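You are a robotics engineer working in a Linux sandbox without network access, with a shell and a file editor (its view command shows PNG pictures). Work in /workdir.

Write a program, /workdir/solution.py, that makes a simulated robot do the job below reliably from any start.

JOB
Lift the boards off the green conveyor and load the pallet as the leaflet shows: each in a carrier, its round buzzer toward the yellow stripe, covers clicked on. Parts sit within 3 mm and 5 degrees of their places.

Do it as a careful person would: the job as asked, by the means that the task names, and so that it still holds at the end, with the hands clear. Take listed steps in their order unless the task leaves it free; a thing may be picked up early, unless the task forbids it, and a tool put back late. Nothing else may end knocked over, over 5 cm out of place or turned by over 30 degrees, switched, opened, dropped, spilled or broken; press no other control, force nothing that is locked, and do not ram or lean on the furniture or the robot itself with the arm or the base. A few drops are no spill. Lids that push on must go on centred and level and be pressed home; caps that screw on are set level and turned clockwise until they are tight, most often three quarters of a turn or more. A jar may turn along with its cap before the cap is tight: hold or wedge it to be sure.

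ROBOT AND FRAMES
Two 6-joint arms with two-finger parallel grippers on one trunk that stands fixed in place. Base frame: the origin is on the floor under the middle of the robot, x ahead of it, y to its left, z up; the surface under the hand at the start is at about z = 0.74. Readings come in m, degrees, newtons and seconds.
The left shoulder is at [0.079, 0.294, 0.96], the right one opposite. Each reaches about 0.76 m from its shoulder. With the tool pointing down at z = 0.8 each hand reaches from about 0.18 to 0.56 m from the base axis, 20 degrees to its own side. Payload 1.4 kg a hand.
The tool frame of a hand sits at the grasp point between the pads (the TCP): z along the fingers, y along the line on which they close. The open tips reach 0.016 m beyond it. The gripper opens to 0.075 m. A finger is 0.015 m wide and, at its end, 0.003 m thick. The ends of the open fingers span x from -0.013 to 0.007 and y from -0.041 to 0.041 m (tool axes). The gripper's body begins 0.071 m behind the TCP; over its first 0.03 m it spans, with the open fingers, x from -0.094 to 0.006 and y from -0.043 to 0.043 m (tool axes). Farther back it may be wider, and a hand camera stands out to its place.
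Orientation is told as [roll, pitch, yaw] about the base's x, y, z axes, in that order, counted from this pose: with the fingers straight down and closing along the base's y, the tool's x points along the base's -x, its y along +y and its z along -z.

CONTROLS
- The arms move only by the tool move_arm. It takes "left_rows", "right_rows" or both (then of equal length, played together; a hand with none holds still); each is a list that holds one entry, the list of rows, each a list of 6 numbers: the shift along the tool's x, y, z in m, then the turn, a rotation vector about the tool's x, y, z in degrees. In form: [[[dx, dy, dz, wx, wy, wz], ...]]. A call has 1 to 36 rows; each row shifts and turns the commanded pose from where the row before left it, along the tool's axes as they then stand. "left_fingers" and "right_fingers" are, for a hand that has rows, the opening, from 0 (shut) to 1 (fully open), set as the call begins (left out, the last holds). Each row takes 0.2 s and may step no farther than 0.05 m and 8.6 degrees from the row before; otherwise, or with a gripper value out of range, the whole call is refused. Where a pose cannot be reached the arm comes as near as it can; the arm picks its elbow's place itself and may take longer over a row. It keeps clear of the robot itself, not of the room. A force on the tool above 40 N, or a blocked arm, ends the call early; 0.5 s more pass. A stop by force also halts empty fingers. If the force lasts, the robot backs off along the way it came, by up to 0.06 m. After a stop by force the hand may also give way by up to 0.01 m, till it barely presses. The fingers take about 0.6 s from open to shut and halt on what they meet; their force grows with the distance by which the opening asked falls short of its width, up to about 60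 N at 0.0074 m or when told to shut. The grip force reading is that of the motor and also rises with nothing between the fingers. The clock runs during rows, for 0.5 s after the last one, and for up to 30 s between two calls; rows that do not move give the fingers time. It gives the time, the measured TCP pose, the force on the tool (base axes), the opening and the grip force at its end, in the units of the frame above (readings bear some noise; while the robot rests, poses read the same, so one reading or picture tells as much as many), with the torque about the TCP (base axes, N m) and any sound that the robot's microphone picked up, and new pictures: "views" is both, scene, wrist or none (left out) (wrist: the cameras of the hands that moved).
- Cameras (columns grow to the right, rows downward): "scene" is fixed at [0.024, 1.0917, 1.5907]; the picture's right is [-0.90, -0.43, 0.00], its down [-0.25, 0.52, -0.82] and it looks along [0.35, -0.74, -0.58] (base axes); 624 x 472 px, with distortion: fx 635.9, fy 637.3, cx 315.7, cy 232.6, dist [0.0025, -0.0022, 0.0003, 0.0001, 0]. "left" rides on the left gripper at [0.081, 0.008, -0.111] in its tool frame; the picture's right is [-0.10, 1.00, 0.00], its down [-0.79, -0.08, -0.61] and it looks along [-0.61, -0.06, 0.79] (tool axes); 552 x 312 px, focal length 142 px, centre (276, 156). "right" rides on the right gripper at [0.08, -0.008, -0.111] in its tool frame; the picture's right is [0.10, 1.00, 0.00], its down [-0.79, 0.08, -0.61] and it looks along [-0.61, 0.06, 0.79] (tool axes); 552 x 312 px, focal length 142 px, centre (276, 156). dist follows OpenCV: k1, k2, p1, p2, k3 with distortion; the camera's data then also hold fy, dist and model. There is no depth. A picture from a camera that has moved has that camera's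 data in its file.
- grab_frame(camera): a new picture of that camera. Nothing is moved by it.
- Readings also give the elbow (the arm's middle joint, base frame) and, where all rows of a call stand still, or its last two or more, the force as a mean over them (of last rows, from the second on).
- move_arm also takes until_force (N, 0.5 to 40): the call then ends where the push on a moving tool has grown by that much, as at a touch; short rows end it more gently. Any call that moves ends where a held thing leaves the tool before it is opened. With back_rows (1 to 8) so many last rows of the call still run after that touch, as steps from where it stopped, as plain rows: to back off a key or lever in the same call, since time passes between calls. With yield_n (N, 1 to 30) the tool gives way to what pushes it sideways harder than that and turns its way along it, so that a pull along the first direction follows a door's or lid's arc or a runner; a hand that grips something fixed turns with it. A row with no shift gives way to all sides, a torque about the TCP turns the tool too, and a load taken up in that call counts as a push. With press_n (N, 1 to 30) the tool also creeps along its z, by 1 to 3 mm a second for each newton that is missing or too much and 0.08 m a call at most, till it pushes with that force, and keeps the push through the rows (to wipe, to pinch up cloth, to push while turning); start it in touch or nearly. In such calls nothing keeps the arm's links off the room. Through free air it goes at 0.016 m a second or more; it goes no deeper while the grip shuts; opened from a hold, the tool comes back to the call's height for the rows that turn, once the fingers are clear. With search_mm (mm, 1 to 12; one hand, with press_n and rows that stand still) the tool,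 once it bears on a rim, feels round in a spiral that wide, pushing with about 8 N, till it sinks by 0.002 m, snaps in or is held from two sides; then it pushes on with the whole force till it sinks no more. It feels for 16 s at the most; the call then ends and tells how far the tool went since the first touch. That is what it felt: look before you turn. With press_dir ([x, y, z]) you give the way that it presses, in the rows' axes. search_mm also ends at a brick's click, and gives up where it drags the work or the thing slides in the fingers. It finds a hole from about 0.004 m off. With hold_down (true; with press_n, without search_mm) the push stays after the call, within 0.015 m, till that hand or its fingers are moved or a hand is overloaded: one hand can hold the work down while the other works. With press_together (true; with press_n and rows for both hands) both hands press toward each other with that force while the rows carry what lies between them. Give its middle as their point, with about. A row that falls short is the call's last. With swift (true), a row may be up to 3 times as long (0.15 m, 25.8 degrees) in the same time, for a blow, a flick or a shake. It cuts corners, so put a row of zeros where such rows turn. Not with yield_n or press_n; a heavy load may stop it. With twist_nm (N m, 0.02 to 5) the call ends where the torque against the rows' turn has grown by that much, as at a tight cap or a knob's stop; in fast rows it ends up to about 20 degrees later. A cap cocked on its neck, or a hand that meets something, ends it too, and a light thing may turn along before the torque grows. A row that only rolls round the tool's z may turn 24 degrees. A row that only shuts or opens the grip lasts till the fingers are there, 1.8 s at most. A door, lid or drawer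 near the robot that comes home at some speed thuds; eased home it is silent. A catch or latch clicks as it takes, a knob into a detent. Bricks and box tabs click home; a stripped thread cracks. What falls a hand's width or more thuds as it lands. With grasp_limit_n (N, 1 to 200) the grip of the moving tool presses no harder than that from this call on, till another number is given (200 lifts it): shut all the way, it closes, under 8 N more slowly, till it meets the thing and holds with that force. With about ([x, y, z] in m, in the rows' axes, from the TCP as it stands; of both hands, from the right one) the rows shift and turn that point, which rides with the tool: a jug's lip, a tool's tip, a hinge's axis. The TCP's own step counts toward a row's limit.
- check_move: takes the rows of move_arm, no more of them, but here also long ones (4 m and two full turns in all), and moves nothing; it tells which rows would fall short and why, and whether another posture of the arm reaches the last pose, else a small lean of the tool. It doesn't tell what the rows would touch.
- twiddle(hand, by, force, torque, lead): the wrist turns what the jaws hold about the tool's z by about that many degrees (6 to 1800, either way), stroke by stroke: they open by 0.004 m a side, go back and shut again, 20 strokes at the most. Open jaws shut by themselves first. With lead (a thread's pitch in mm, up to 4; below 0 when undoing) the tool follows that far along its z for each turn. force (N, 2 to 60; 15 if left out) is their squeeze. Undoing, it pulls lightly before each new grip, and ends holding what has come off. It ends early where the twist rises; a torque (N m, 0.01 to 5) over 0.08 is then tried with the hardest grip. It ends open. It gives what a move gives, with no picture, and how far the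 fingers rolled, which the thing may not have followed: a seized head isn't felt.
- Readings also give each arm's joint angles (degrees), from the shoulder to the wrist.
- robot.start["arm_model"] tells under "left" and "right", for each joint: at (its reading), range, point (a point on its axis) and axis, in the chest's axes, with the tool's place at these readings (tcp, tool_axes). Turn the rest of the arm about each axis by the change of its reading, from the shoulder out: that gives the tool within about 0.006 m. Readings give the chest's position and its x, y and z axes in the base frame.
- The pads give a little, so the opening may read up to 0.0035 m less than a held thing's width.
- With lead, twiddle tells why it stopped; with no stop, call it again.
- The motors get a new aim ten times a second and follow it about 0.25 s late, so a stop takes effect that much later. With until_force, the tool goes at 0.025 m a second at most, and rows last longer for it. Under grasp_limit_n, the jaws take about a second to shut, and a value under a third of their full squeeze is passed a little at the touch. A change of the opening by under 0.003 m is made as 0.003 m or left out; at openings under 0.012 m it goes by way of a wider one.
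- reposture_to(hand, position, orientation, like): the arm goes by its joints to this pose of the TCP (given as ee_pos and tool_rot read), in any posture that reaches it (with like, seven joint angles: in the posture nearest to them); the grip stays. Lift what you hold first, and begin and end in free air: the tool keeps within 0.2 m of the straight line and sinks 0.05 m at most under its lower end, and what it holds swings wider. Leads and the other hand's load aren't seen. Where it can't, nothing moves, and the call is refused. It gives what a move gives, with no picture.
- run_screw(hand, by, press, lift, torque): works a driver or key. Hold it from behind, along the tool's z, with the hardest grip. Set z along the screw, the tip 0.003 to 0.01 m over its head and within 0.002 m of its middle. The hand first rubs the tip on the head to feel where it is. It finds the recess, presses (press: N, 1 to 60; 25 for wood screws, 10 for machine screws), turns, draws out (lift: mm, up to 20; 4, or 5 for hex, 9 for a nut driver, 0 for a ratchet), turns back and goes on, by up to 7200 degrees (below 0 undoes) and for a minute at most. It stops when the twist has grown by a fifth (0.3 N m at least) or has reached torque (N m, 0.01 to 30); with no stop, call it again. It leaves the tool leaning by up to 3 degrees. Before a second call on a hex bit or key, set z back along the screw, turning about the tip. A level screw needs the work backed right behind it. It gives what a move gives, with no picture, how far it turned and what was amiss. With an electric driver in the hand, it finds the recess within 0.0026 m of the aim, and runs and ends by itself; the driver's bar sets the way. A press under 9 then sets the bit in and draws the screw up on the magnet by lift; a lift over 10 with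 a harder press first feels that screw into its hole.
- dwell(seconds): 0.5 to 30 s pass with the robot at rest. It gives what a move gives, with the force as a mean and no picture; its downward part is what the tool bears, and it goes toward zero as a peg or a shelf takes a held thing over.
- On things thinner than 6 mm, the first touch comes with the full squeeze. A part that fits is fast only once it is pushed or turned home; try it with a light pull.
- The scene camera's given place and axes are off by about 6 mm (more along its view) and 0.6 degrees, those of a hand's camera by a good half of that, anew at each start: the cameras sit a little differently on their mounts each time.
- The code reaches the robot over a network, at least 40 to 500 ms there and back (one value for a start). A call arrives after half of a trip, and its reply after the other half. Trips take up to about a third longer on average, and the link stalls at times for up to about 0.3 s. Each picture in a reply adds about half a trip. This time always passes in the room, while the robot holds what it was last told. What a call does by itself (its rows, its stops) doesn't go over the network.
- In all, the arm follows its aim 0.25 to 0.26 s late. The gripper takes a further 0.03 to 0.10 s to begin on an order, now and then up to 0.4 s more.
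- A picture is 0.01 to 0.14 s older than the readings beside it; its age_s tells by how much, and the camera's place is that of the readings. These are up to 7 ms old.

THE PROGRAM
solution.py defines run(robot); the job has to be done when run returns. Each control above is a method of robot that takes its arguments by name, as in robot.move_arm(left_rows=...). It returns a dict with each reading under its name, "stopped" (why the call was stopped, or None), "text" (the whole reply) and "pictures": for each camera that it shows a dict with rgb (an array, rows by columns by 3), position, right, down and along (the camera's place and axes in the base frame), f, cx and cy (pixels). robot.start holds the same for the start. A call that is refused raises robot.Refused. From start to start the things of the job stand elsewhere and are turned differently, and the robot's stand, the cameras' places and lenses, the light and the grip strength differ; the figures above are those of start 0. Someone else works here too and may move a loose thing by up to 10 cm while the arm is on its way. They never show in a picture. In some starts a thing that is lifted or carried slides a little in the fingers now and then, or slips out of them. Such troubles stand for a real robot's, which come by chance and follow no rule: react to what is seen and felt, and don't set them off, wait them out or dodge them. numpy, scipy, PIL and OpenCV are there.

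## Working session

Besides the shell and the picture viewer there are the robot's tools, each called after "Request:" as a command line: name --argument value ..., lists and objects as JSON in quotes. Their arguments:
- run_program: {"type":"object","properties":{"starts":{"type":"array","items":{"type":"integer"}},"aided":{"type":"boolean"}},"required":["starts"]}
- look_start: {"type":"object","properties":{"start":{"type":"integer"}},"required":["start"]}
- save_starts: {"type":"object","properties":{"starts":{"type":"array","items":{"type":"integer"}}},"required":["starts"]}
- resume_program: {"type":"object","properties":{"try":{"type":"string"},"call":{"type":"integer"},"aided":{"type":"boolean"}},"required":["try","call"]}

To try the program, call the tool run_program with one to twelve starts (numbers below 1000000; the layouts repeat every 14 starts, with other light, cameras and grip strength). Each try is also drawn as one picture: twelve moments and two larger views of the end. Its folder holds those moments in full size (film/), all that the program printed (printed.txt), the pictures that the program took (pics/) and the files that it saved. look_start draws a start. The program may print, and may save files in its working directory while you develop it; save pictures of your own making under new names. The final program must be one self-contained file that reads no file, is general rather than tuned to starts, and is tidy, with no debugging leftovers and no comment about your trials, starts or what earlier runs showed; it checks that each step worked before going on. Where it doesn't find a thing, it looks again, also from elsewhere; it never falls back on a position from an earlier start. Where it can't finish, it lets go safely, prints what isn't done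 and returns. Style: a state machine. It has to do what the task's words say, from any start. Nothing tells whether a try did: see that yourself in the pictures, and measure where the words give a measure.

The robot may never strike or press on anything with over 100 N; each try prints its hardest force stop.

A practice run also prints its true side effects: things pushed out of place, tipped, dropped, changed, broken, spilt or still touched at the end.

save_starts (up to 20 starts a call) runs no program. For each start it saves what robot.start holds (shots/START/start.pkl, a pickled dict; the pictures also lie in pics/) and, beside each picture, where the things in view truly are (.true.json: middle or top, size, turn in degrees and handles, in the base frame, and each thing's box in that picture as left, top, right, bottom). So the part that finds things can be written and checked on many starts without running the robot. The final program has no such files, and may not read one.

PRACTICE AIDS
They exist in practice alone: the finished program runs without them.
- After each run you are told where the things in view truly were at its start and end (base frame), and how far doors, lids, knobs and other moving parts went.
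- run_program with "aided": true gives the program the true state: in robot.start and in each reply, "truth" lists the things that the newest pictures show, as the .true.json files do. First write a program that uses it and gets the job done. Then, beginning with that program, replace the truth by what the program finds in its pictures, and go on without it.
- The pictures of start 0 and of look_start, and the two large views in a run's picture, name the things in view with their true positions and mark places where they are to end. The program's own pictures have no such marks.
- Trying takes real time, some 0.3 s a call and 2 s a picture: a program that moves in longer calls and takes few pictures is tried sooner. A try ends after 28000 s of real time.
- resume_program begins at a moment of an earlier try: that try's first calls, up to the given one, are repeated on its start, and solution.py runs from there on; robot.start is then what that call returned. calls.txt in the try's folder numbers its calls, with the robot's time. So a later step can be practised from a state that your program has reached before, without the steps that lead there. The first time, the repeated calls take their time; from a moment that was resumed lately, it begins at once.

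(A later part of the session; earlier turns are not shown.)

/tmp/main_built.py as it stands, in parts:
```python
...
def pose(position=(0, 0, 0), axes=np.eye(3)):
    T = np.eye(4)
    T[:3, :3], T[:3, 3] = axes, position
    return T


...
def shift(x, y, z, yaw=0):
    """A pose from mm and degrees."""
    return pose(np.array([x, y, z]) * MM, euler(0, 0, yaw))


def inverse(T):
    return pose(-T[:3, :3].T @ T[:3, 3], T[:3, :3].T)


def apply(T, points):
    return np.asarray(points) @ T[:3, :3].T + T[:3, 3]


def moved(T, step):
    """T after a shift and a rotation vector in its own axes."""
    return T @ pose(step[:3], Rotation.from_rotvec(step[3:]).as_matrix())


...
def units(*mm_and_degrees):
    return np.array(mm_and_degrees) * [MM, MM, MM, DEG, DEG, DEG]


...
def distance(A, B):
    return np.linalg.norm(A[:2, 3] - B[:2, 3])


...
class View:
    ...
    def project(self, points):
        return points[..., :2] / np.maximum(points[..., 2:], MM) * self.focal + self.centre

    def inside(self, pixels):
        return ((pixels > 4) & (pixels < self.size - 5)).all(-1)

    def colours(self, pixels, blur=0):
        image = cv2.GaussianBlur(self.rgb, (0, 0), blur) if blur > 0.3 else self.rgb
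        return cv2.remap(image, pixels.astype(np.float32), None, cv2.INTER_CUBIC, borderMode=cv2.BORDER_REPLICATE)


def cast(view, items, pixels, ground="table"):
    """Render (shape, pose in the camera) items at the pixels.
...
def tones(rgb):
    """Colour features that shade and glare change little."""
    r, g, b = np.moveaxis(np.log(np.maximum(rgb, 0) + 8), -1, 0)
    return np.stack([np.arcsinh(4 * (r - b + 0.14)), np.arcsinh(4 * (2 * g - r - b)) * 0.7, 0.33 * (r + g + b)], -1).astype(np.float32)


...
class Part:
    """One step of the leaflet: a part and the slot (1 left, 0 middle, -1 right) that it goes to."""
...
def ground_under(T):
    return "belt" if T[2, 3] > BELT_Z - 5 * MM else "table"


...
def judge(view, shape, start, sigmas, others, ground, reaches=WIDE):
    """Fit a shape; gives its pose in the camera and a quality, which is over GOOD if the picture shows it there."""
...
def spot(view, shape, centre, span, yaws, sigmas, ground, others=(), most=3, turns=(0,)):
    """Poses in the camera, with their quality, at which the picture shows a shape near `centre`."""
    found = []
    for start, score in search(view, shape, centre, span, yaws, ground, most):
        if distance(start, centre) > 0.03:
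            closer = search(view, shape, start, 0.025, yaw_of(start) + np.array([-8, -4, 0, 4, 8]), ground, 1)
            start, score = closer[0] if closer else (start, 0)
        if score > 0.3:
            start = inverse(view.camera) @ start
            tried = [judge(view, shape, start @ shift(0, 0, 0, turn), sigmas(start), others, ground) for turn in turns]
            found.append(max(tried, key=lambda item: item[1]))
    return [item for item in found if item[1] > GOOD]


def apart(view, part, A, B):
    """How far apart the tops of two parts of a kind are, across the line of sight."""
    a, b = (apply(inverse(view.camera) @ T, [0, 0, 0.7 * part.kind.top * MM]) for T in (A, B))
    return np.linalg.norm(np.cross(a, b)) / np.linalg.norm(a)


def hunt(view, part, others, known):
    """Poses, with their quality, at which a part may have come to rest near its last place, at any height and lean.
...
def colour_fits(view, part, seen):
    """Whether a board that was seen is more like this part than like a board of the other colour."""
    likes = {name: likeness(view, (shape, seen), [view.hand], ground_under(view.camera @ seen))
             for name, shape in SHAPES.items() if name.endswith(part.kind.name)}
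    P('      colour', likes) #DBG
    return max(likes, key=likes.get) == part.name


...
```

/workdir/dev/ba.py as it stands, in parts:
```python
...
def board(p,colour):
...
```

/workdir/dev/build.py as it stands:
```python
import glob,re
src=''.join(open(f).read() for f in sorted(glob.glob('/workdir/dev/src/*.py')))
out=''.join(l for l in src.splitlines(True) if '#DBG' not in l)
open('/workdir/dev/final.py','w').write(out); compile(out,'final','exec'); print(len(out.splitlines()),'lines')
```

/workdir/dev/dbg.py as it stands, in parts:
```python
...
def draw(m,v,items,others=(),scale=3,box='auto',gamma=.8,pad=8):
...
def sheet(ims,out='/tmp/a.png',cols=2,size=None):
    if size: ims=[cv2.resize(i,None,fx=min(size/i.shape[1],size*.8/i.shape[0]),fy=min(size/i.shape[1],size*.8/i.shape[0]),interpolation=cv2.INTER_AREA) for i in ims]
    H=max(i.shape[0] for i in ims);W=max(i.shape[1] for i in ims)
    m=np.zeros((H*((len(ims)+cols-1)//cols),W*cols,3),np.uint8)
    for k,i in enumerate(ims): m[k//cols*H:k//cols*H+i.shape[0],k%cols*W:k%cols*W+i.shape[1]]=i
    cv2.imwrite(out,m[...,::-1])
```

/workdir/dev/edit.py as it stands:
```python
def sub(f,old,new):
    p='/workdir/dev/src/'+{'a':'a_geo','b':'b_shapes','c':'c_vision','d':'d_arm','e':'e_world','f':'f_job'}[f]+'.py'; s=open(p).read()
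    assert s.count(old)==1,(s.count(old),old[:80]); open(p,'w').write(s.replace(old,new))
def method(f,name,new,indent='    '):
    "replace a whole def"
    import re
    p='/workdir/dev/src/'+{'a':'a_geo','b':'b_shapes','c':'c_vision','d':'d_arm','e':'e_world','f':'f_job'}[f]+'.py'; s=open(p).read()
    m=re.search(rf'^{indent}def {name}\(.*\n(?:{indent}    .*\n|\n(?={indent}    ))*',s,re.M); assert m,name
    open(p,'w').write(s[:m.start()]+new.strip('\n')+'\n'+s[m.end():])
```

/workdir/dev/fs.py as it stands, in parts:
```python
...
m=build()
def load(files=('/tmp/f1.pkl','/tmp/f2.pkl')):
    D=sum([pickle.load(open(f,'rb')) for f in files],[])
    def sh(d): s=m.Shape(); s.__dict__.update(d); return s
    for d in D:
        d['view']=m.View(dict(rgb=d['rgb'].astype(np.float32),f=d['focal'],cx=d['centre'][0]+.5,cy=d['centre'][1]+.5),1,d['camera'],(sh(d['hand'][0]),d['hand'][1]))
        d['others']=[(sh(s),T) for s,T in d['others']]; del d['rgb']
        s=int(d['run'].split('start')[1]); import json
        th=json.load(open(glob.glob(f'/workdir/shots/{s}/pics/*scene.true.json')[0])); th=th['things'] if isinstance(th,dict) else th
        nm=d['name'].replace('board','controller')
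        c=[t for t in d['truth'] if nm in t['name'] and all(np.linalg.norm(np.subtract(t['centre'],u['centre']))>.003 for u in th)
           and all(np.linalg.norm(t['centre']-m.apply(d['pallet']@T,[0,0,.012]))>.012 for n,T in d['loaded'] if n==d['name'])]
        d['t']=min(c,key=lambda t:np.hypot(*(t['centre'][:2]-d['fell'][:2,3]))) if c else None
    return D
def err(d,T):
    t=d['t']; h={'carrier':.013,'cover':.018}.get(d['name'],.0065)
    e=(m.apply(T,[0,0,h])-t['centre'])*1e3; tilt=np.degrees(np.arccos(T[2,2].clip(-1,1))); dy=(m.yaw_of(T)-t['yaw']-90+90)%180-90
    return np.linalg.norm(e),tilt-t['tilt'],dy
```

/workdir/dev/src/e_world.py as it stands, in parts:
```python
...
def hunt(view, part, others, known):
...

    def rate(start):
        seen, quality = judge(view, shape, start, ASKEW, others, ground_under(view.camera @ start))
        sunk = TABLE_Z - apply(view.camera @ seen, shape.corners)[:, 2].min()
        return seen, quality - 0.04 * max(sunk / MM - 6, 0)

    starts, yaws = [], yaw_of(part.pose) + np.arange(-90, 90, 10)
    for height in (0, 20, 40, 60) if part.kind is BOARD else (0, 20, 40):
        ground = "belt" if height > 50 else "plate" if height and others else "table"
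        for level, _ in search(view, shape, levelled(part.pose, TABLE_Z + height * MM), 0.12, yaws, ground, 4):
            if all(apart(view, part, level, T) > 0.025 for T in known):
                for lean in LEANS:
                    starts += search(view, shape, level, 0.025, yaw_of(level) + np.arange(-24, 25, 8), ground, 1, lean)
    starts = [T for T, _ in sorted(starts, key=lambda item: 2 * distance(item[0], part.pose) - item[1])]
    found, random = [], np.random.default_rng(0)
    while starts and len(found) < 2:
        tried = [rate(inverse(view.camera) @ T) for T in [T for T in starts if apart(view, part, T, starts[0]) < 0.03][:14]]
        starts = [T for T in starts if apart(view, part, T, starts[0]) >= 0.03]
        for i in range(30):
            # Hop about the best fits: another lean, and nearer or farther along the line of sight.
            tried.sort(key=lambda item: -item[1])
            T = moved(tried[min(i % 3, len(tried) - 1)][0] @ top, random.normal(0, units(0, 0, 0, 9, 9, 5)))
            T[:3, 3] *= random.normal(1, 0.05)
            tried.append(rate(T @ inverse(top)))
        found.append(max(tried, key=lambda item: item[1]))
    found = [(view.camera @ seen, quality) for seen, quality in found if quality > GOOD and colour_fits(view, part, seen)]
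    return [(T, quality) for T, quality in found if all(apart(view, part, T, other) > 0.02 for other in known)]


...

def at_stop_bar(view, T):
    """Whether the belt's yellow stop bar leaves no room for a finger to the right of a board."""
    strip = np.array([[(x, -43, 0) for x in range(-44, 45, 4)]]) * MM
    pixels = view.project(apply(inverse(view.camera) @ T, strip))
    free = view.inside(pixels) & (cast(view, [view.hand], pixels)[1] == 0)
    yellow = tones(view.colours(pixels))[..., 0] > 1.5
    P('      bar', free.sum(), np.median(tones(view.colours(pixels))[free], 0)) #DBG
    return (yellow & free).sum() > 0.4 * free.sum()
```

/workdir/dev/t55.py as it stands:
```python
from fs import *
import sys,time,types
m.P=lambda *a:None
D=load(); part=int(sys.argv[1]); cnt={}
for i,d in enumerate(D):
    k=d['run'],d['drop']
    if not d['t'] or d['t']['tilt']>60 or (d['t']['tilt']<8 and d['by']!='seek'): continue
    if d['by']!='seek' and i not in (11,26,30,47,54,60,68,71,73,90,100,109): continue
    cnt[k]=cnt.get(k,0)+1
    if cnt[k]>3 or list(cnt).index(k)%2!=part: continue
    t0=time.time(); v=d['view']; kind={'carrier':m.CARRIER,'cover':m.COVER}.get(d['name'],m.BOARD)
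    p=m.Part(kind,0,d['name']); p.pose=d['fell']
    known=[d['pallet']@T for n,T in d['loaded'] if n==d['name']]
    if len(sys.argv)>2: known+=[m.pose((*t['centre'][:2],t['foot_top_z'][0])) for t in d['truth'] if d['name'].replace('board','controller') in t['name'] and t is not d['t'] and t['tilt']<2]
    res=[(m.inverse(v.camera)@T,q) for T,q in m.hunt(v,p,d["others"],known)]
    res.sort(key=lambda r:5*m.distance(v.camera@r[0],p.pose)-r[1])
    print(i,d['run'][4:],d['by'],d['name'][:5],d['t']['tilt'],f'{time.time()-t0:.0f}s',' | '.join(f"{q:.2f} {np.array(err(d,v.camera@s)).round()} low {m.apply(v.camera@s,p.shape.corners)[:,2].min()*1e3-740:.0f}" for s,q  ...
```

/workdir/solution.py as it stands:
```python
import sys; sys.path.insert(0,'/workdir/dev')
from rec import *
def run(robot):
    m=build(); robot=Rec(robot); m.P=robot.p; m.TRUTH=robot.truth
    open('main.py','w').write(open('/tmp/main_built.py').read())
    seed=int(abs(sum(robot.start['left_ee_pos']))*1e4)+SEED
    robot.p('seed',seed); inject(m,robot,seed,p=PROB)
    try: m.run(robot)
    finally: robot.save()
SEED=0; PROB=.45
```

View /tmp/a.png

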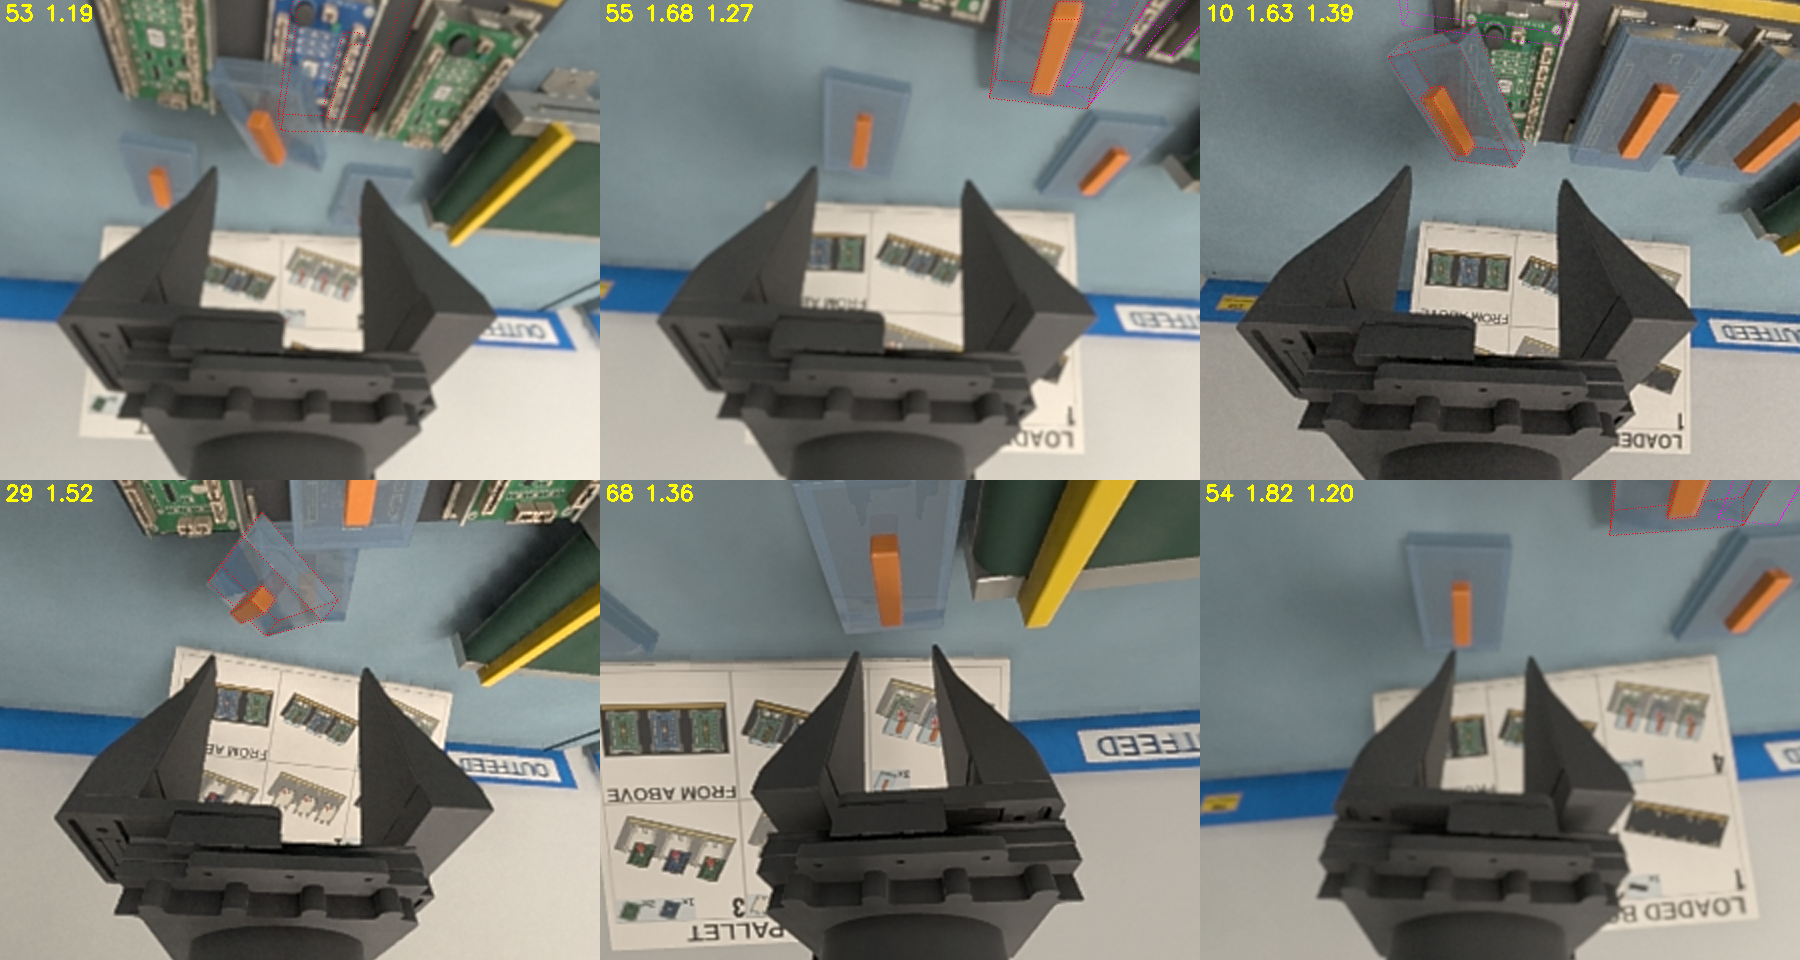

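```bash
cd /workdir/dev; cat > /tmp/q3.py <<'E'
import sys; sys.path.insert(0,'/workdir/dev')
from fs import *
import json
# tones of handles in survey-like views from all saved starts
out=[]
for run in sorted(glob.glob('/workdir/runs/02[1-4]*')):
    log=pickle.load(open(run+'/log.pkl','rb')); gains={}
    n=0; vals=[]
    for name,k,r in log:
        if name!='grab_frame': continue
        side=k['camera']; pic=r['pictures'][side]; rgb=np.asarray(pic['rgb'])[...,:3].astype(np.float32)
        if side not in gains: gains[side]=np.array(m.PAINT['table'][0])/np.median(rgb[70:125,170:380],(0,1))
        t=m.tones(rgb*gains[side]); o=(t[...,0]>1.7)&(t[...,1]<1.0); o=cv2.erode(o.astype(np.uint8),np.ones((5,5)))>0
        y=(t[...,0]>1.7)&(t[...,1]>=1.0); y=cv2.erode(y.astype(np.uint8),np.ones((5,5)))>0
        if o.sum()>100: vals.append(np.r_[np.median(t[o],0)[:2],np.median(t[y],0)[:2] if y.sum()>50 else [np.nan]*2])
    v=np.array(vals); print(run[-12:],np.nanpercentile(v,[2,50,98],axis=0).T.round(2).tolist())
E
python3 /tmp/q3.py
```

```text
s/021_start1 [[2.34, 2.48, 2.53], [0.16, 0.4, 0.51], [2.56, 2.6, 2.67], [1.45, 1.49, 1.56]]
s/021_start2 [[2.22, 2.38, 2.6], [-0.01, 0.26, 0.65], [2.47, 2.71, 2.98], [1.4, 1.62, 1.86]]
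s/021_start5 [[2.29, 2.51, 2.58], [0.17, 0.47, 0.63], [2.61, 2.75, 2.91], [1.5, 1.66, 1.81]]
s/021_start6 [[2.25, 2.46, 2.58], [0.2, 0.55, 0.75], [2.37, 2.61, 2.9], [1.31, 1.53, 1.82]]
s/021_start7 [[2.31, 2.52, 2.6], [0.1, 0.45, 0.63], [2.55, 2.68, 2.96], [1.44, 1.58, 1.84]]
s/021_start8 [[2.0, 2.54, 2.64], [0.07, 0.4, 0.72], [2.46, 2.67, 3.01], [1.33, 1.55, 1.88]]
s/022_start2 [[2.33, 2.54, 2.58], [0.22, 0.51, 0.63], [2.49, 2.6, 2.91], [1.41, 1.53, 1.81]]
s/022_start5 [[2.29, 2.51, 2.58], [0.19, 0.46, 0.63], [2.58, 2.71, 2.88], [1.49, 1.62, 1.78]]
s/022_start6 [[2.24, 2.47, 2.58], [0.22, 0.54, 0.75], [2.39, 2.63, 2.89], [1.37, 1.58, 1.81]]
s/022_start9 [[2.34, 2.49, 2.56], [0.2, 0.4, 0.58], [2.45, 2.66, 2.89], [1.34, 1.56, 1.78]]Traceback (most recent call last):
  File "/tmp/q3.py", line 7, in <module>
    log=pickle.load(open(run+'/log.pkl','rb')); gains={}
                    ~~~~^^^^^^^^^^^^^^^^^^^^^
FileNotFoundError: [Errno 2] No such file or directory: '/workdir/runs/023_start0/log.pkl'
```

```bash
cd /workdir/dev; python3 - <<'E'
from edit import *
method('e','at_stop_bar','''
def tones_along(view, T, y, z, length):
    """The tones that the picture shows along a line in a part's frame (mm), where the hand doesn't hide it."""
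    line_points = np.array([[(x, y, z) for x in np.linspace(-length / 2, length / 2, 23)]]) * MM
    pixels = view.project(apply(inverse(view.camera) @ T, line_points))
    return tones(view.colours(pixels))[view.inside(pixels) & (cast(view, [view.hand], pixels)[1] == 0)]


def at_stop_bar(view, T):
    """Whether the belt's yellow stop bar leaves no room for a finger to the right of a board."""
    yellow = tones_along(view, T, -43, 0, 88)[:, 0] > 1.5
    P('      bar', len(yellow), yellow.sum()) #DBG
    return yellow.sum() > 0.4 * len(yellow)


def shows_handle(view, T):
    """Whether the picture is orange where a cover at this pose has its handle."""
    warmth, green, _ = tones_along(view, T, 0, 30, 44).T
    return ((warmth > 1.75) & (green < 1.1)).sum() > 0.4 * len(warmth)
''','')
sub('e','''        sunk = TABLE_Z - apply(view.camera @ seen, shape.corners)[:, 2].min()
        return seen, quality - 0.04 * max(sunk / MM - 6, 0)
''','''        sunk = TABLE_Z - apply(view.camera @ seen, shape.corners)[:, 2].min()
        return seen, (quality - 0.04 * max(sunk / MM - 6, 0)) * plausible(view.camera @ seen)
''')
sub('e','''    def rate(start):''','''    def plausible(T):
        return all(apart(view, part, T, other) > 0.02 for other in known) and (part.kind is not COVER or shows_handle(view, T))

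    def rate(start):''')
sub('e','''item[1])]
    found, random''','''item[1]) if plausible(T)]
    found, random''')
sub('e','''    found = [(view.camera @ seen, quality) for seen, quality in found if quality > GOOD and colour_fits(view, part, seen)]
    return [(T, quality) for T, quality in found if all(apart(view, part, T, other) > 0.02 for other in known)]
''','''    return [(view.camera @ seen, quality) for seen, quality in found if quality > GOOD and colour_fits(view, part, seen)]
''')
E
export OMP_NUM_THREADS=1 OPENBLAS_NUM_THREADS=1; (timeout 560 python3 t55.py 0 k > /tmp/o0.txt 2>&1 &  timeout 560 python3 t55.py 1 k > /tmp/o1.txt 2>&1; wait); cat /tmp/o0.txt /tmp/o1.txt | grep -E 'cover|Err|line'
```

```text
7 start0 seek cover 7 8s 1.82 [ 5. -1. -1.] low 0
25 start10 seek cover 28 7s 1.27 [3. 0. 0.] low -1
26 start10 see_part cover 28 5s 1.54 [ 7.  1. -3.] low 0
53 start11 seek cover 28 13s 1.28 [120.  -3.  71.] low 1
54 start11 see_part cover 28 10s 1.82 [ 3. -1.  7.] low 1
55 start11 seek cover 28 10s 1.68 [ 4. -2.  7.] low 1
10 start0 seek cover 26 14s 1.63 [5. 4. 1.] low 7 | 1.26 [96. -8. 59.] low 25
11 start0 see_part cover 26 14s 1.63 [ 3. -1. -0.] low 9 | 1.29 [ 84. -10.  61.] low 8
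29 start10 seek cover 13 8s 1.52 [ 46.  21. -36.] low -1
30 start10 see_part cover 13 8s 1.23 [ 46.  12. -38.] low -6
67 start13 seek cover 26 10s 1.51 [ 4. -1. -3.] low 1
68 start13 see_part cover 26 1s 
```

```bash
cd /workdir/dev; cat > /tmp/q2.py <<'E'
import sys; sys.path.insert(0,'/workdir/dev')
from fs import *
D=load(); ims=[]
for i in (53,10,11):
    m.P=print if i==53 else lambda *a:None
    d=D[i]; v=d['view']; p=m.Part(m.COVER,0); p.pose=d['fell']
    known=[d['pallet']@T for n,T in d['loaded'] if n==d['name']]
    known+=[m.pose((*t['centre'][:2],t['foot_top_z'][0])) for t in d['truth'] if 'cover' in t['name'] and t is not d['t'] and t['tilt']<2]
    res=m.hunt(v,p,d['others'],known)
    for T,q in res: print(m.tones_along(v,T,0,30,44)[::3,:2].T)
    im=draw(m,v,[(p.shape,m.inverse(v.camera)@T) for T,q in res],box=(130,0,430,200),scale=2).copy(); cv2.putText(im,f'{i} '+' '.join(f'{q:.2f}' for T,q in res),(5,20),0,.7,(255,255,0),2); ims.append(im)
sheet(ims,cols=3)
E
python3 /tmp/q2.py | sed 's/  */ /g' | awk 'NR<=46 || NR>86'
```

```text
 judge 0.38 0.0 [501.67 14.22 738.59 25.97 10.52 24.91]
 judge 0.31 0.0 [495.74 9.79 739.54 5.68 0.71 23.76]
 judge 0.23 0.0 [506.05 15.73 741.12 15.78 -14.12 39.15]
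 judge 0.43 0.74 [495.3 10.82 745.56 15.92 14.7 18.82]
 judge 0.25 0.0 [506.64 11.96 738.09 5.18 -13.09 27.59]
 judge 0.35 0.0 [498.44 9.2 737.66 4.04 -1.04 24.66]
 judge 0.28 0.0 [514.52 15.95 735.71 8.44 -22.91 36.16]
 judge 0.32 0.0 [491.64 6.81 738.24 2.26 10.88 20.91]
 judge 0.3 0.67 [480.48 12.57 758.54 8.92 4.17 22.44]
 judge 0.24 0.71 [492.78 9.74 757.82 -0.02 -10.23 27.21]
 judge 0.23 0.64 [492.23 18.29 759.39 13.51 -12.95 29.21]
 judge 0.28 0.73 [509.4 -0.11 739.76 -12.02 -1.91 22.7 ]
 judge 0.17 0.7 [500.09 13.48 762.01 1.98 -25.15 29.31]
 judge 0.17 0.7 [478.66 7.89 779.82 5.28 -25.05 31.11]
 judge 0.31 0.0 [493.03 10.89 744.46 6.64 0.4 23.26]
 judge 0.24 0.68 [488.91 7.62 762.05 -3.56 -8.24 25.91]
 judge 0.29 0.7 [486.26 6.34 761.92 -4.4 -4.37 26.13]
 judge 0.22 0.71 [477.93 9.43 767.26 1.85 2.23 22.1 ]
 judge 0.26 0.69 [482.14 8.45 758.29 2.25 2.58 23.83]
 judge 0.33 0.0 [483.44 6.7 744.47 3.85 12.54 19.22]
 judge 0.18 0.65 [491.91 0.09 743.74 -8.93 5.19 29.21]
 judge 0.26 0.66 [478.58 8.67 756.02 4.51 9. 21.94]
 judge 0.24 0.0 [496.91 7.72 742.8 0.46 -2.81 25.49]
 judge 0.22 0.7 [469.3 9.59 775.99 2.36 6.78 20.4 ]
 judge 0.25 0.69 [471.63 8.72 766.82 1.43 17.11 18.16]
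 judge 0.24 0.71 [479.49 9.76 765.34 2.72 0.46 22.91]
 judge 0.24 0.69 [485.38 11.25 763.21 3.36 -5.43 26.24]
 judge 0.33 0.67 [476.54 11.26 759.64 8.13 8.46 22.5 ]
 judge 0.23 0.67 [485.12 12.11 752.05 9.31 4.46 19.89]
 judge 0.26 0.7 [479.68 4.66 765.31 -6.23 3.66 23.51]
 judge 0.23 0.69 [485.34 2.26 756.52 -8.58 2.56 26.34]
 judge 0.24 0.7 [483.23 12.19 764.1 5.79 -3.67 24.51]
 judge 0.25 0.7 [482.92 7.46 759.78 -0.26 0.55 23.89]
 judge 0.32 0.68 [484.27 10.11 750.4 6.31 6.87 21.15]
 judge 0.23 0.71 [476.84 7.97 771.33 -1.45 0.52 22.76]
 judge 0.24 0.68 [480.33 7.81 757.13 2.17 6.14 22.6 ]
 judge 0.22 0.69 [485.23 11.07 757.75 5.06 -0.71 23.17]
 judge 0.19 0.71 [474.96 12.83 771.9 7.52 1.74 20.9 ]
 judge 0.33 0.66 [484.36 8.93 747.97 5.4 8.75 22.81]
 judge 0.27 0.71 [479.01 6.73 765.5 -2.96 5.14 21.96]
 judge 0.35 0.0 [487.64 9.87 746.81 6.58 4.9 23.97]
 judge 0.23 0.0 [494.34 16.37 734.72 17.48 7.23 20.97]
 judge 0.21 0.71 [474.09 11.16 770.62 5.25 4.15 20.97]
 judge 0.33 0.0 [500.44 9.8 735.73 5.28 -2.69 25.16]
 judge 0.44 0.72 [372.34 33.36 779.44 -16.56 -9.06 82.39]
 judge 0.48 0.72 [370.91 27.75 785.68 -26.66 0.69 84.42]
 judge 0.47 0.72 [370.87 28.4 786.63 -28.7 2.8 84.23]
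 colour {'cover': 0.2997703583550228}
[[2.08 2.03 2.05 2.08 2.12 2.13 2.14 2.16]
 [0.93 0.88 0.88 0.94 0.97 0.98 1.01 1.03]]
[[2.38 2.46 2.45 2.46 2.5 2.49 2.46 2.49]
 [0.24 0.43 0.33 0.43 0.47 0.42 0.38 0.5 ]]
[[1.93 2. 2.12 2.06 2.1 1.99 2.09 2.06]
 [0.74 0.87 0.98 0.95 0.92 0.87 0.95 0.86]]
[[2.57 2.69 2.64 2.67 2.62 2.6 2.55 2.58]
 [0.63 0.84 0.74 0.77 0.62 0.56 0.57 0.54]]
[[2.07 2.06 2.06 2.02 2.06 2.04 2.08 2.16]
 [0.92 0.89 0.9 0.87 0.92 0.9 0.94 1.04]]
```

View /tmp/a.png

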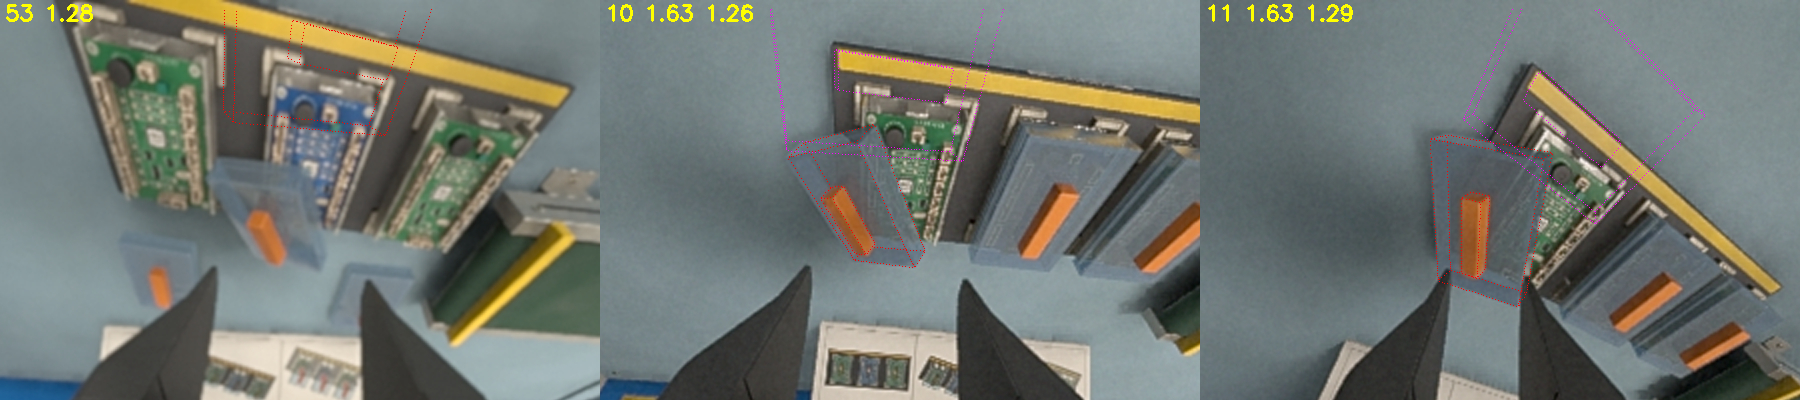

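```bash
cd /workdir/dev; python3 - <<'E'
from edit import *
sub('e','(green < 1.1))','(green < 0.36 * warmth))')
sub('e','''    def rate(start):
        seen, quality = judge(view, shape, start, ASKEW, others, ground_under(view.camera @ start))
        sunk = TABLE_Z - apply(view.camera @ seen, shape.corners)[:, 2].min()
        return seen, (quality - 0.04 * max(sunk / MM - 6, 0)) * plausible(view.camera @ seen)
''','''    def sunk(seen):
        return max(TABLE_Z - apply(view.camera @ seen, shape.corners)[:, 2].min(), 0)

    def rate(start, nearer=0):
        """Fit from a start that is drawn toward the camera by a share of the way, and more if it is in the table."""
        ray = (start @ top)[:3, 3]
        start = pose(-ray * nearer) @ start
        start = pose(ray * sunk(start) / min(view.camera[2, :3] @ ray, -0.02)) @ start
        seen, quality = judge(view, shape, start, ASKEW, others, ground_under(view.camera @ start))
        return seen, (quality - 0.015 * max(sunk(seen) / MM - 5, 0)) * plausible(view.camera @ seen)
''')
sub('e','''        for i in range(30):
            # Hop about the best fits: another lean, and nearer or farther along the line of sight.
            tried.sort(key=lambda item: -item[1])
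            T = moved(tried[min(i % 3, len(tried) - 1)][0] @ top, random.normal(0, units(0, 0, 0, 9, 9, 5)))
            T[:3, 3] *= random.normal(1, 0.05)
            tried.append(rate(T @ inverse(top)))
''','''        for i in range(45):
            # Hop about the three best fits, to other leans and depths.
            tried.sort(key=lambda item: -item[1])
            T = moved(tried[i % 3][0] @ top, random.normal(0, units(0, 0, 0, 10, 10, 5))) @ inverse(top)
            tried.append(rate(T, random.normal(0, 0.05)))
''')
E
cat > t56.py <<'E'
from fs import *
import sys,time,types
m.P=lambda *a:None
D=load(); part=int(sys.argv[1]); rng0=np.random.default_rng
for i in [10,25,53,67,70,71,105,46,55,26][part::2]:
  d=D[i]; out=[]
  for seed in range(4):
    np.random.default_rng=lambda s:rng0(seed)
    t0=time.time(); v=d['view']; kind={'carrier':m.CARRIER,'cover':m.COVER}.get(d['name'],m.BOARD)
    p=m.Part(kind,0,d['name']); p.pose=m.shift(*rng0(seed).normal(size=2)*10,0,seed*3)@np.eye(4); p.pose=d['fell']@p.pose
    known=[d['pallet']@T for n,T in d['loaded'] if n==d['name']]
    known+=[m.pose((*t['centre'][:2],t['foot_top_z'][0])) for t in d['truth'] if d['name'].replace('board','controller') in t['name'] and t is not d['t'] and t['tilt']<2]
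    res=m.hunt(v,p,d["others"],known)
    res.sort(key=lambda r:5*m.distance(r[0],p.pose)-r[1])
    out.append(' & '.join(f"{q:.2f} {np.array(err(d,s)).round().astype(int)}" for s,q in res))
  print(i,d['name'][:5],d['t']['tilt'],f'{time.time()-t0:.0f}s',' | '.join(out),flush=True)
E
export OMP_NUM_THREADS=1 OPENBLAS_NUM_THREADS=1; (timeout 560 python3 t56.py 0 > /tmp/o0.txt 2>&1 &  timeout 560 python3 t56.py 1 > /tmp/o1.txt 2>&1; wait); cat /tmp/o0.txt /tmp/o1.txt
```

```text
10 cover 26 12s 1.63 [4 1 0] | 1.63 [4 1 0] | 1.63 [4 1 0] | 1.63 [4 1 0]
53 cover 28 12s 1.39 [ 0 -1  6] | 1.41 [1 0 7] | 1.40 [1 0 6] | 1.40 [2 1 6]
70 carri 8 12s 1.37 [ 7 -1 -2] & 1.18 [ 19   8 -87] | 1.40 [2 1 0] | 1.38 [ 5  1 -1] & 1.19 [ 24  12 -84] | 1.37 [ 6  0 -1] & 1.20 [ 23  14 -84]
105 green 22 8s 1.12 [8 3 0] | 1.12 [9 4 0] | 1.13 [8 3 0] | 1.13 [8 2 0]
55 cover 28 10s 1.68 [ 3 -2  7] | 1.67 [ 3 -2  7] | 1.68 [ 3 -2  7] | 1.67 [ 4 -2  7]
25 cover 28 9s 1.28 [4 0 0] | 1.27 [4 0 0] | 1.28 [4 0 0] | 1.33 [ 3  5 -1]
67 cover 26 11s 1.50 [ 4 -1 -3] | 1.50 [ 4  0 -3] & 1.06 [125   5  -6] | 1.49 [ 4  0 -3] | 1.49 [ 4  0 -3]
71 carri 8 10s 1.37 [ 2  1 -1] & 1.16 [ 27   0 -90] | 1.37 [2 1 0] | 1.37 [2 1 0] | 1.36 [ 2  0 -1]
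46 green 26 14s 1.33 [ 3 -1 -2] | 1.33 [ 3 -1 -2] | 1.33 [ 3 -1 -2] | 1.33 [ 3 -1 -2]
26 cover 28 7s 1.54 [ 7  2 -6] | 1.38 [ 9 -1  0] | 1.53 [ 6  0 -3] | 1.55 [ 7  2 -6]
```

```bash
cd /workdir/dev; python3 - <<'E'
from edit import *
sub('e','''        found.append(max(tried, key=lambda item: item[1]))
    return [(view.camera''','''        best = max(tried, key=lambda item: item[1])
        found.append(max([best, *(rate(best[0] @ shift(0, 0, 0, turn)) for turn in part.turns)], key=lambda item: item[1]))
    return [(view.camera''')
E
python3 build.py; tail -1 ../solution.py
```

```text
1418 lines
SEED=0; PROB=.45
```

Request:
run_program --starts '[24,25,27,16,23,21]' --aided true

```text
start 24: the program ran to its end; ended at 663 s after 370 calls; force stops 0; side effects: none; picture: runs/025_start24/film.png
truly, at the start (base frame, m): board pallet middle [0.422, 0.036, 0.751], turned -80.0 degrees; aluminium board carrier middle [0.524, -0.238, 0.753], turned -122.0 degrees; aluminium board carrier middle [0.381, -0.244, 0.753], turned -72.0 degrees; aluminium board carrier middle [0.525, -0.352, 0.753], turned -78.0 degrees; green controller board middle [0.52, 0.37, 0.805], turned -84.0 degrees; blue controller board middle [0.525, 0.484, 0.805], turned -93.0 degrees; green controller board middle [0.52, 0.275, 0.805], turned -93.0 degrees; transit cover middle [0.589, 0.097, 0.758], turned -96.0 degrees; transit cover middle [0.608, -0.006, 0.758], turned -89.0 degrees; transit cover middle [0.609, -0.1, 0.758], turned -95.0 degrees
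truly, at the end (base frame, m): board pallet middle [0.368, 0.033, 0.751], turned -59.0 degrees; aluminium board carrier middle [0.318, 0.125, 0.766], turned -59.0 degrees; aluminium board carrier middle [0.372, 0.035, 0.766], turned -59.0 degrees; aluminium board carrier middle [0.426, -0.054, 0.766], turned -59.0 degrees; green controller board middle [0.426, -0.055, 0.781], turned -60.0 degrees; blue controller board middle [0.373, 0.034, 0.781], turned -59.0 degrees; green controller board middle [0.318, 0.125, 0.781], turned -60.0 degrees; transit cover middle [0.318, 0.125, 0.79], turned -59.0 degrees; transit cover middle [0.372, 0.035, 0.79], turned -59.0 degrees; transit cover middle [0.426, -0.054, 0.79], turned -59.0 degrees

start 25: the program ran to its end; ended at 726 s after 336 calls; force stops 0; side effects: none; picture: runs/025_start25/film.png
truly, at the start (base frame, m): board pallet middle [0.429, 0.033, 0.751], turned -95.0 degrees; aluminium board carrier middle [0.408, -0.236, 0.753], turned -126.0 degrees; aluminium board carrier middle [0.581, -0.288, 0.753], turned -59.0 degrees; aluminium board carrier middle [0.426, -0.491, 0.753], turned -77.0 degrees; green controller board middle [0.529, 0.367, 0.805], turned -89.0 degrees; blue controller board middle [0.52, 0.496, 0.805], turned -103.0 degrees; green controller board middle [0.52, 0.275, 0.805], turned -93.0 degrees; transit cover middle [0.604, 0.131, 0.758], turned -90.0 degrees; transit cover middle [0.613, -0.018, 0.758], turned -84.0 degrees; transit cover middle [0.591, -0.119, 0.758], turned -96.0 degrees
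truly, at the end (base frame, m): board pallet middle [0.429, 0.033, 0.751], turned -95.0 degrees; aluminium board carrier middle [0.443, 0.137, 0.766], turned -95.0 degrees; aluminium board carrier middle [0.433, 0.033, 0.766], turned -95.0 degrees; aluminium board carrier middle [0.425, -0.071, 0.766], turned -94.0 degrees; green controller board middle [0.424, -0.072, 0.781], turned -94.0 degrees; blue controller board middle [0.433, 0.033, 0.781], turned -94.0 degrees; green controller board middle [0.443, 0.137, 0.781], turned -95.0 degrees; transit cover middle [0.443, 0.137, 0.79], turned -95.0 degrees; transit cover middle [0.433, 0.033, 0.79], turned -95.0 degrees; transit cover middle [0.425, -0.071, 0.79], turned -94.0 degrees

start 27: the program ran to its end; ended at 530 s after 326 calls; force stops 0; side effects: none; picture: runs/025_start27/film.png
truly, at the start (base frame, m): board pallet middle [0.411, 0.021, 0.751], turned -106.0 degrees; aluminium board carrier middle [0.58, -0.237, 0.753], turned -109.0 degrees; aluminium board carrier middle [0.4, -0.284, 0.753], turned -122.0 degrees; aluminium board carrier middle [0.467, -0.445, 0.753], turned -55.0 degrees; green controller board middle [0.512, 0.369, 0.805], turned -81.0 degrees; blue controller board middle [0.529, 0.496, 0.805], turned -97.0 degrees; green controller board middle [0.52, 0.275, 0.805], turned -93.0 degrees; transit cover middle [0.608, 0.154, 0.758], turned -93.0 degrees; transit cover middle [0.595, 0.038, 0.758], turned -83.0 degrees; transit cover middle [0.603, -0.076, 0.758], turned -97.0 degrees
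truly, at the end (base frame, m): board pallet middle [0.411, 0.021, 0.751], turned -106.0 degrees; aluminium board carrier middle [0.415, 0.02, 0.766], turned -106.0 degrees; aluminium board carrier middle [0.443, 0.119, 0.766], turned -106.0 degrees; aluminium board carrier middle [0.386, -0.079, 0.766], turned -106.0 degrees; green controller board middle [0.387, -0.08, 0.781], turned -106.0 degrees; blue controller board middle [0.415, 0.019, 0.781], turned -106.0 degrees; green controller board middle [0.443, 0.118, 0.781], turned -106.0 degrees; transit cover middle [0.443, 0.119, 0.79], turned -106.0 degrees; transit cover middle [0.415, 0.02, 0.79], turned -106.0 degrees; transit cover middle [0.386, -0.079, 0.79], turned -106.0 degrees

start 16: the program ran to its end; ended at 556 s after 329 calls; force stops 0; side effects: none; picture: runs/025_start16/film.png
truly, at the start (base frame, m): board pallet middle [0.417, 0.015, 0.751], turned -102.0 degrees; aluminium board carrier middle [0.531, -0.24, 0.753], turned -105.0 degrees; aluminium board carrier middle [0.485, -0.348, 0.753], turned -81.0 degrees; aluminium board carrier middle [0.628, -0.458, 0.753], turned -59.0 degrees; green controller board middle [0.521, 0.363, 0.805], turned -79.0 degrees; blue controller board middle [0.521, 0.496, 0.805], turned -96.0 degrees; green controller board middle [0.52, 0.275, 0.805], turned -93.0 degrees; transit cover middle [0.61, 0.107, 0.758], turned -112.0 degrees; transit cover middle [0.643, -0.017, 0.758], turned -86.0 degrees; transit cover middle [0.646, -0.122, 0.758], turned -101.0 degrees
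truly, at the end (base frame, m): board pallet middle [0.417, 0.015, 0.751], turned -102.0 degrees; aluminium board carrier middle [0.443, 0.115, 0.766], turned -102.0 degrees; aluminium board carrier middle [0.421, 0.013, 0.766], turned -103.0 degrees; aluminium board carrier middle [0.4, -0.088, 0.766], turned -102.0 degrees; green controller board middle [0.4, -0.089, 0.781], turned -102.0 degrees; blue controller board middle [0.42, 0.013, 0.781], turned -103.0 degrees; green controller board middle [0.443, 0.115, 0.781], turned -102.0 degrees; transit cover middle [0.443, 0.115, 0.79], turned -103.0 degrees; transit cover middle [0.421, 0.013, 0.79], turned -102.0 degrees; transit cover middle [0.4, -0.088, 0.79], turned -103.0 degrees

start 23: the program ran to its end; ended at 565 s after 296 calls; force stops 0; side effects: none; picture: runs/025_start23/film.png
truly, at the start (base frame, m): board pallet middle [0.429, 0.019, 0.751], turned -78.0 degrees; aluminium board carrier middle [0.591, -0.249, 0.753], turned -94.0 degrees; aluminium board carrier middle [0.457, -0.223, 0.753], turned -100.0 degrees; aluminium board carrier middle [0.408, -0.391, 0.753], turned -64.0 degrees; green controller board middle [0.528, 0.363, 0.805], turned -86.0 degrees; blue controller board middle [0.515, 0.449, 0.805], turned -88.0 degrees; green controller board middle [0.508, 0.277, 0.805], turned -95.0 degrees; transit cover middle [0.61, 0.142, 0.758], turned -108.0 degrees; transit cover middle [0.638, -0.005, 0.758], turned -96.0 degrees; transit cover middle [0.6, -0.1, 0.758], turned -89.0 degrees
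truly, at the end (base frame, m): board pallet middle [0.429, 0.019, 0.751], turned -78.0 degrees; aluminium board carrier middle [0.454, -0.083, 0.766], turned -78.0 degrees; aluminium board carrier middle [0.432, 0.02, 0.766], turned -78.0 degrees; aluminium board carrier middle [0.412, 0.121, 0.766], turned -79.0 degrees; green controller board middle [0.455, -0.084, 0.781], turned -78.0 degrees; blue controller board middle [0.434, 0.019, 0.781], turned -78.0 degrees; green controller board middle [0.413, 0.12, 0.781], turned -79.0 degrees; transit cover middle [0.412, 0.121, 0.79], turned -79.0 degrees; transit cover middle [0.432, 0.02, 0.79], turned -79.0 degrees; transit cover middle [0.454, -0.083, 0.79], turned -78.0 degrees

start 21: the program ran to its end; ended at 599 s after 322 calls; force stops 0; side effects: none; picture: runs/025_start21/film.png
truly, at the start (base frame, m): board pallet middle [0.423, 0.015, 0.751], turned -103.0 degrees; aluminium board carrier middle [0.421, -0.238, 0.753], turned -75.0 degrees; aluminium board carrier middle [0.567, -0.356, 0.753], turned -97.0 degrees; aluminium board carrier middle [0.411, -0.457, 0.753], turned -105.0 degrees; green controller board middle [0.52, 0.37, 0.805], turned -84.0 degrees; blue controller board middle [0.516, 0.473, 0.805], turned -102.0 degrees; green controller board middle [0.529, 0.277, 0.805], turned -93.0 degrees; transit cover middle [0.619, 0.103, 0.758], turned -66.0 degrees; transit cover middle [0.613, -0.006, 0.758], turned -92.0 degrees; transit cover middle [0.61, -0.159, 0.758], turned -57.0 degrees
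truly, at the end (base frame, m): board pallet middle [0.423, 0.015, 0.751], turned -103.0 degrees; aluminium board carrier middle [0.45, 0.116, 0.766], turned -103.0 degrees; aluminium board carrier middle [0.427, 0.014, 0.766], turned -103.0 degrees; aluminium board carrier middle [0.405, -0.087, 0.766], turned -103.0 degrees; green controller board middle [0.404, -0.087, 0.781], turned -103.0 degrees; blue controller board middle [0.427, 0.013, 0.781], turned -103.0 degrees; green controller board middle [0.45, 0.115, 0.781], turned -103.0 degrees; transit cover middle [0.45, 0.116, 0.79], turned -103.0 degrees; transit cover middle [0.427, 0.014, 0.79], turned -103.0 degrees; transit cover middle [0.405, -0.087, 0.79], turned -103.0 degrees
```

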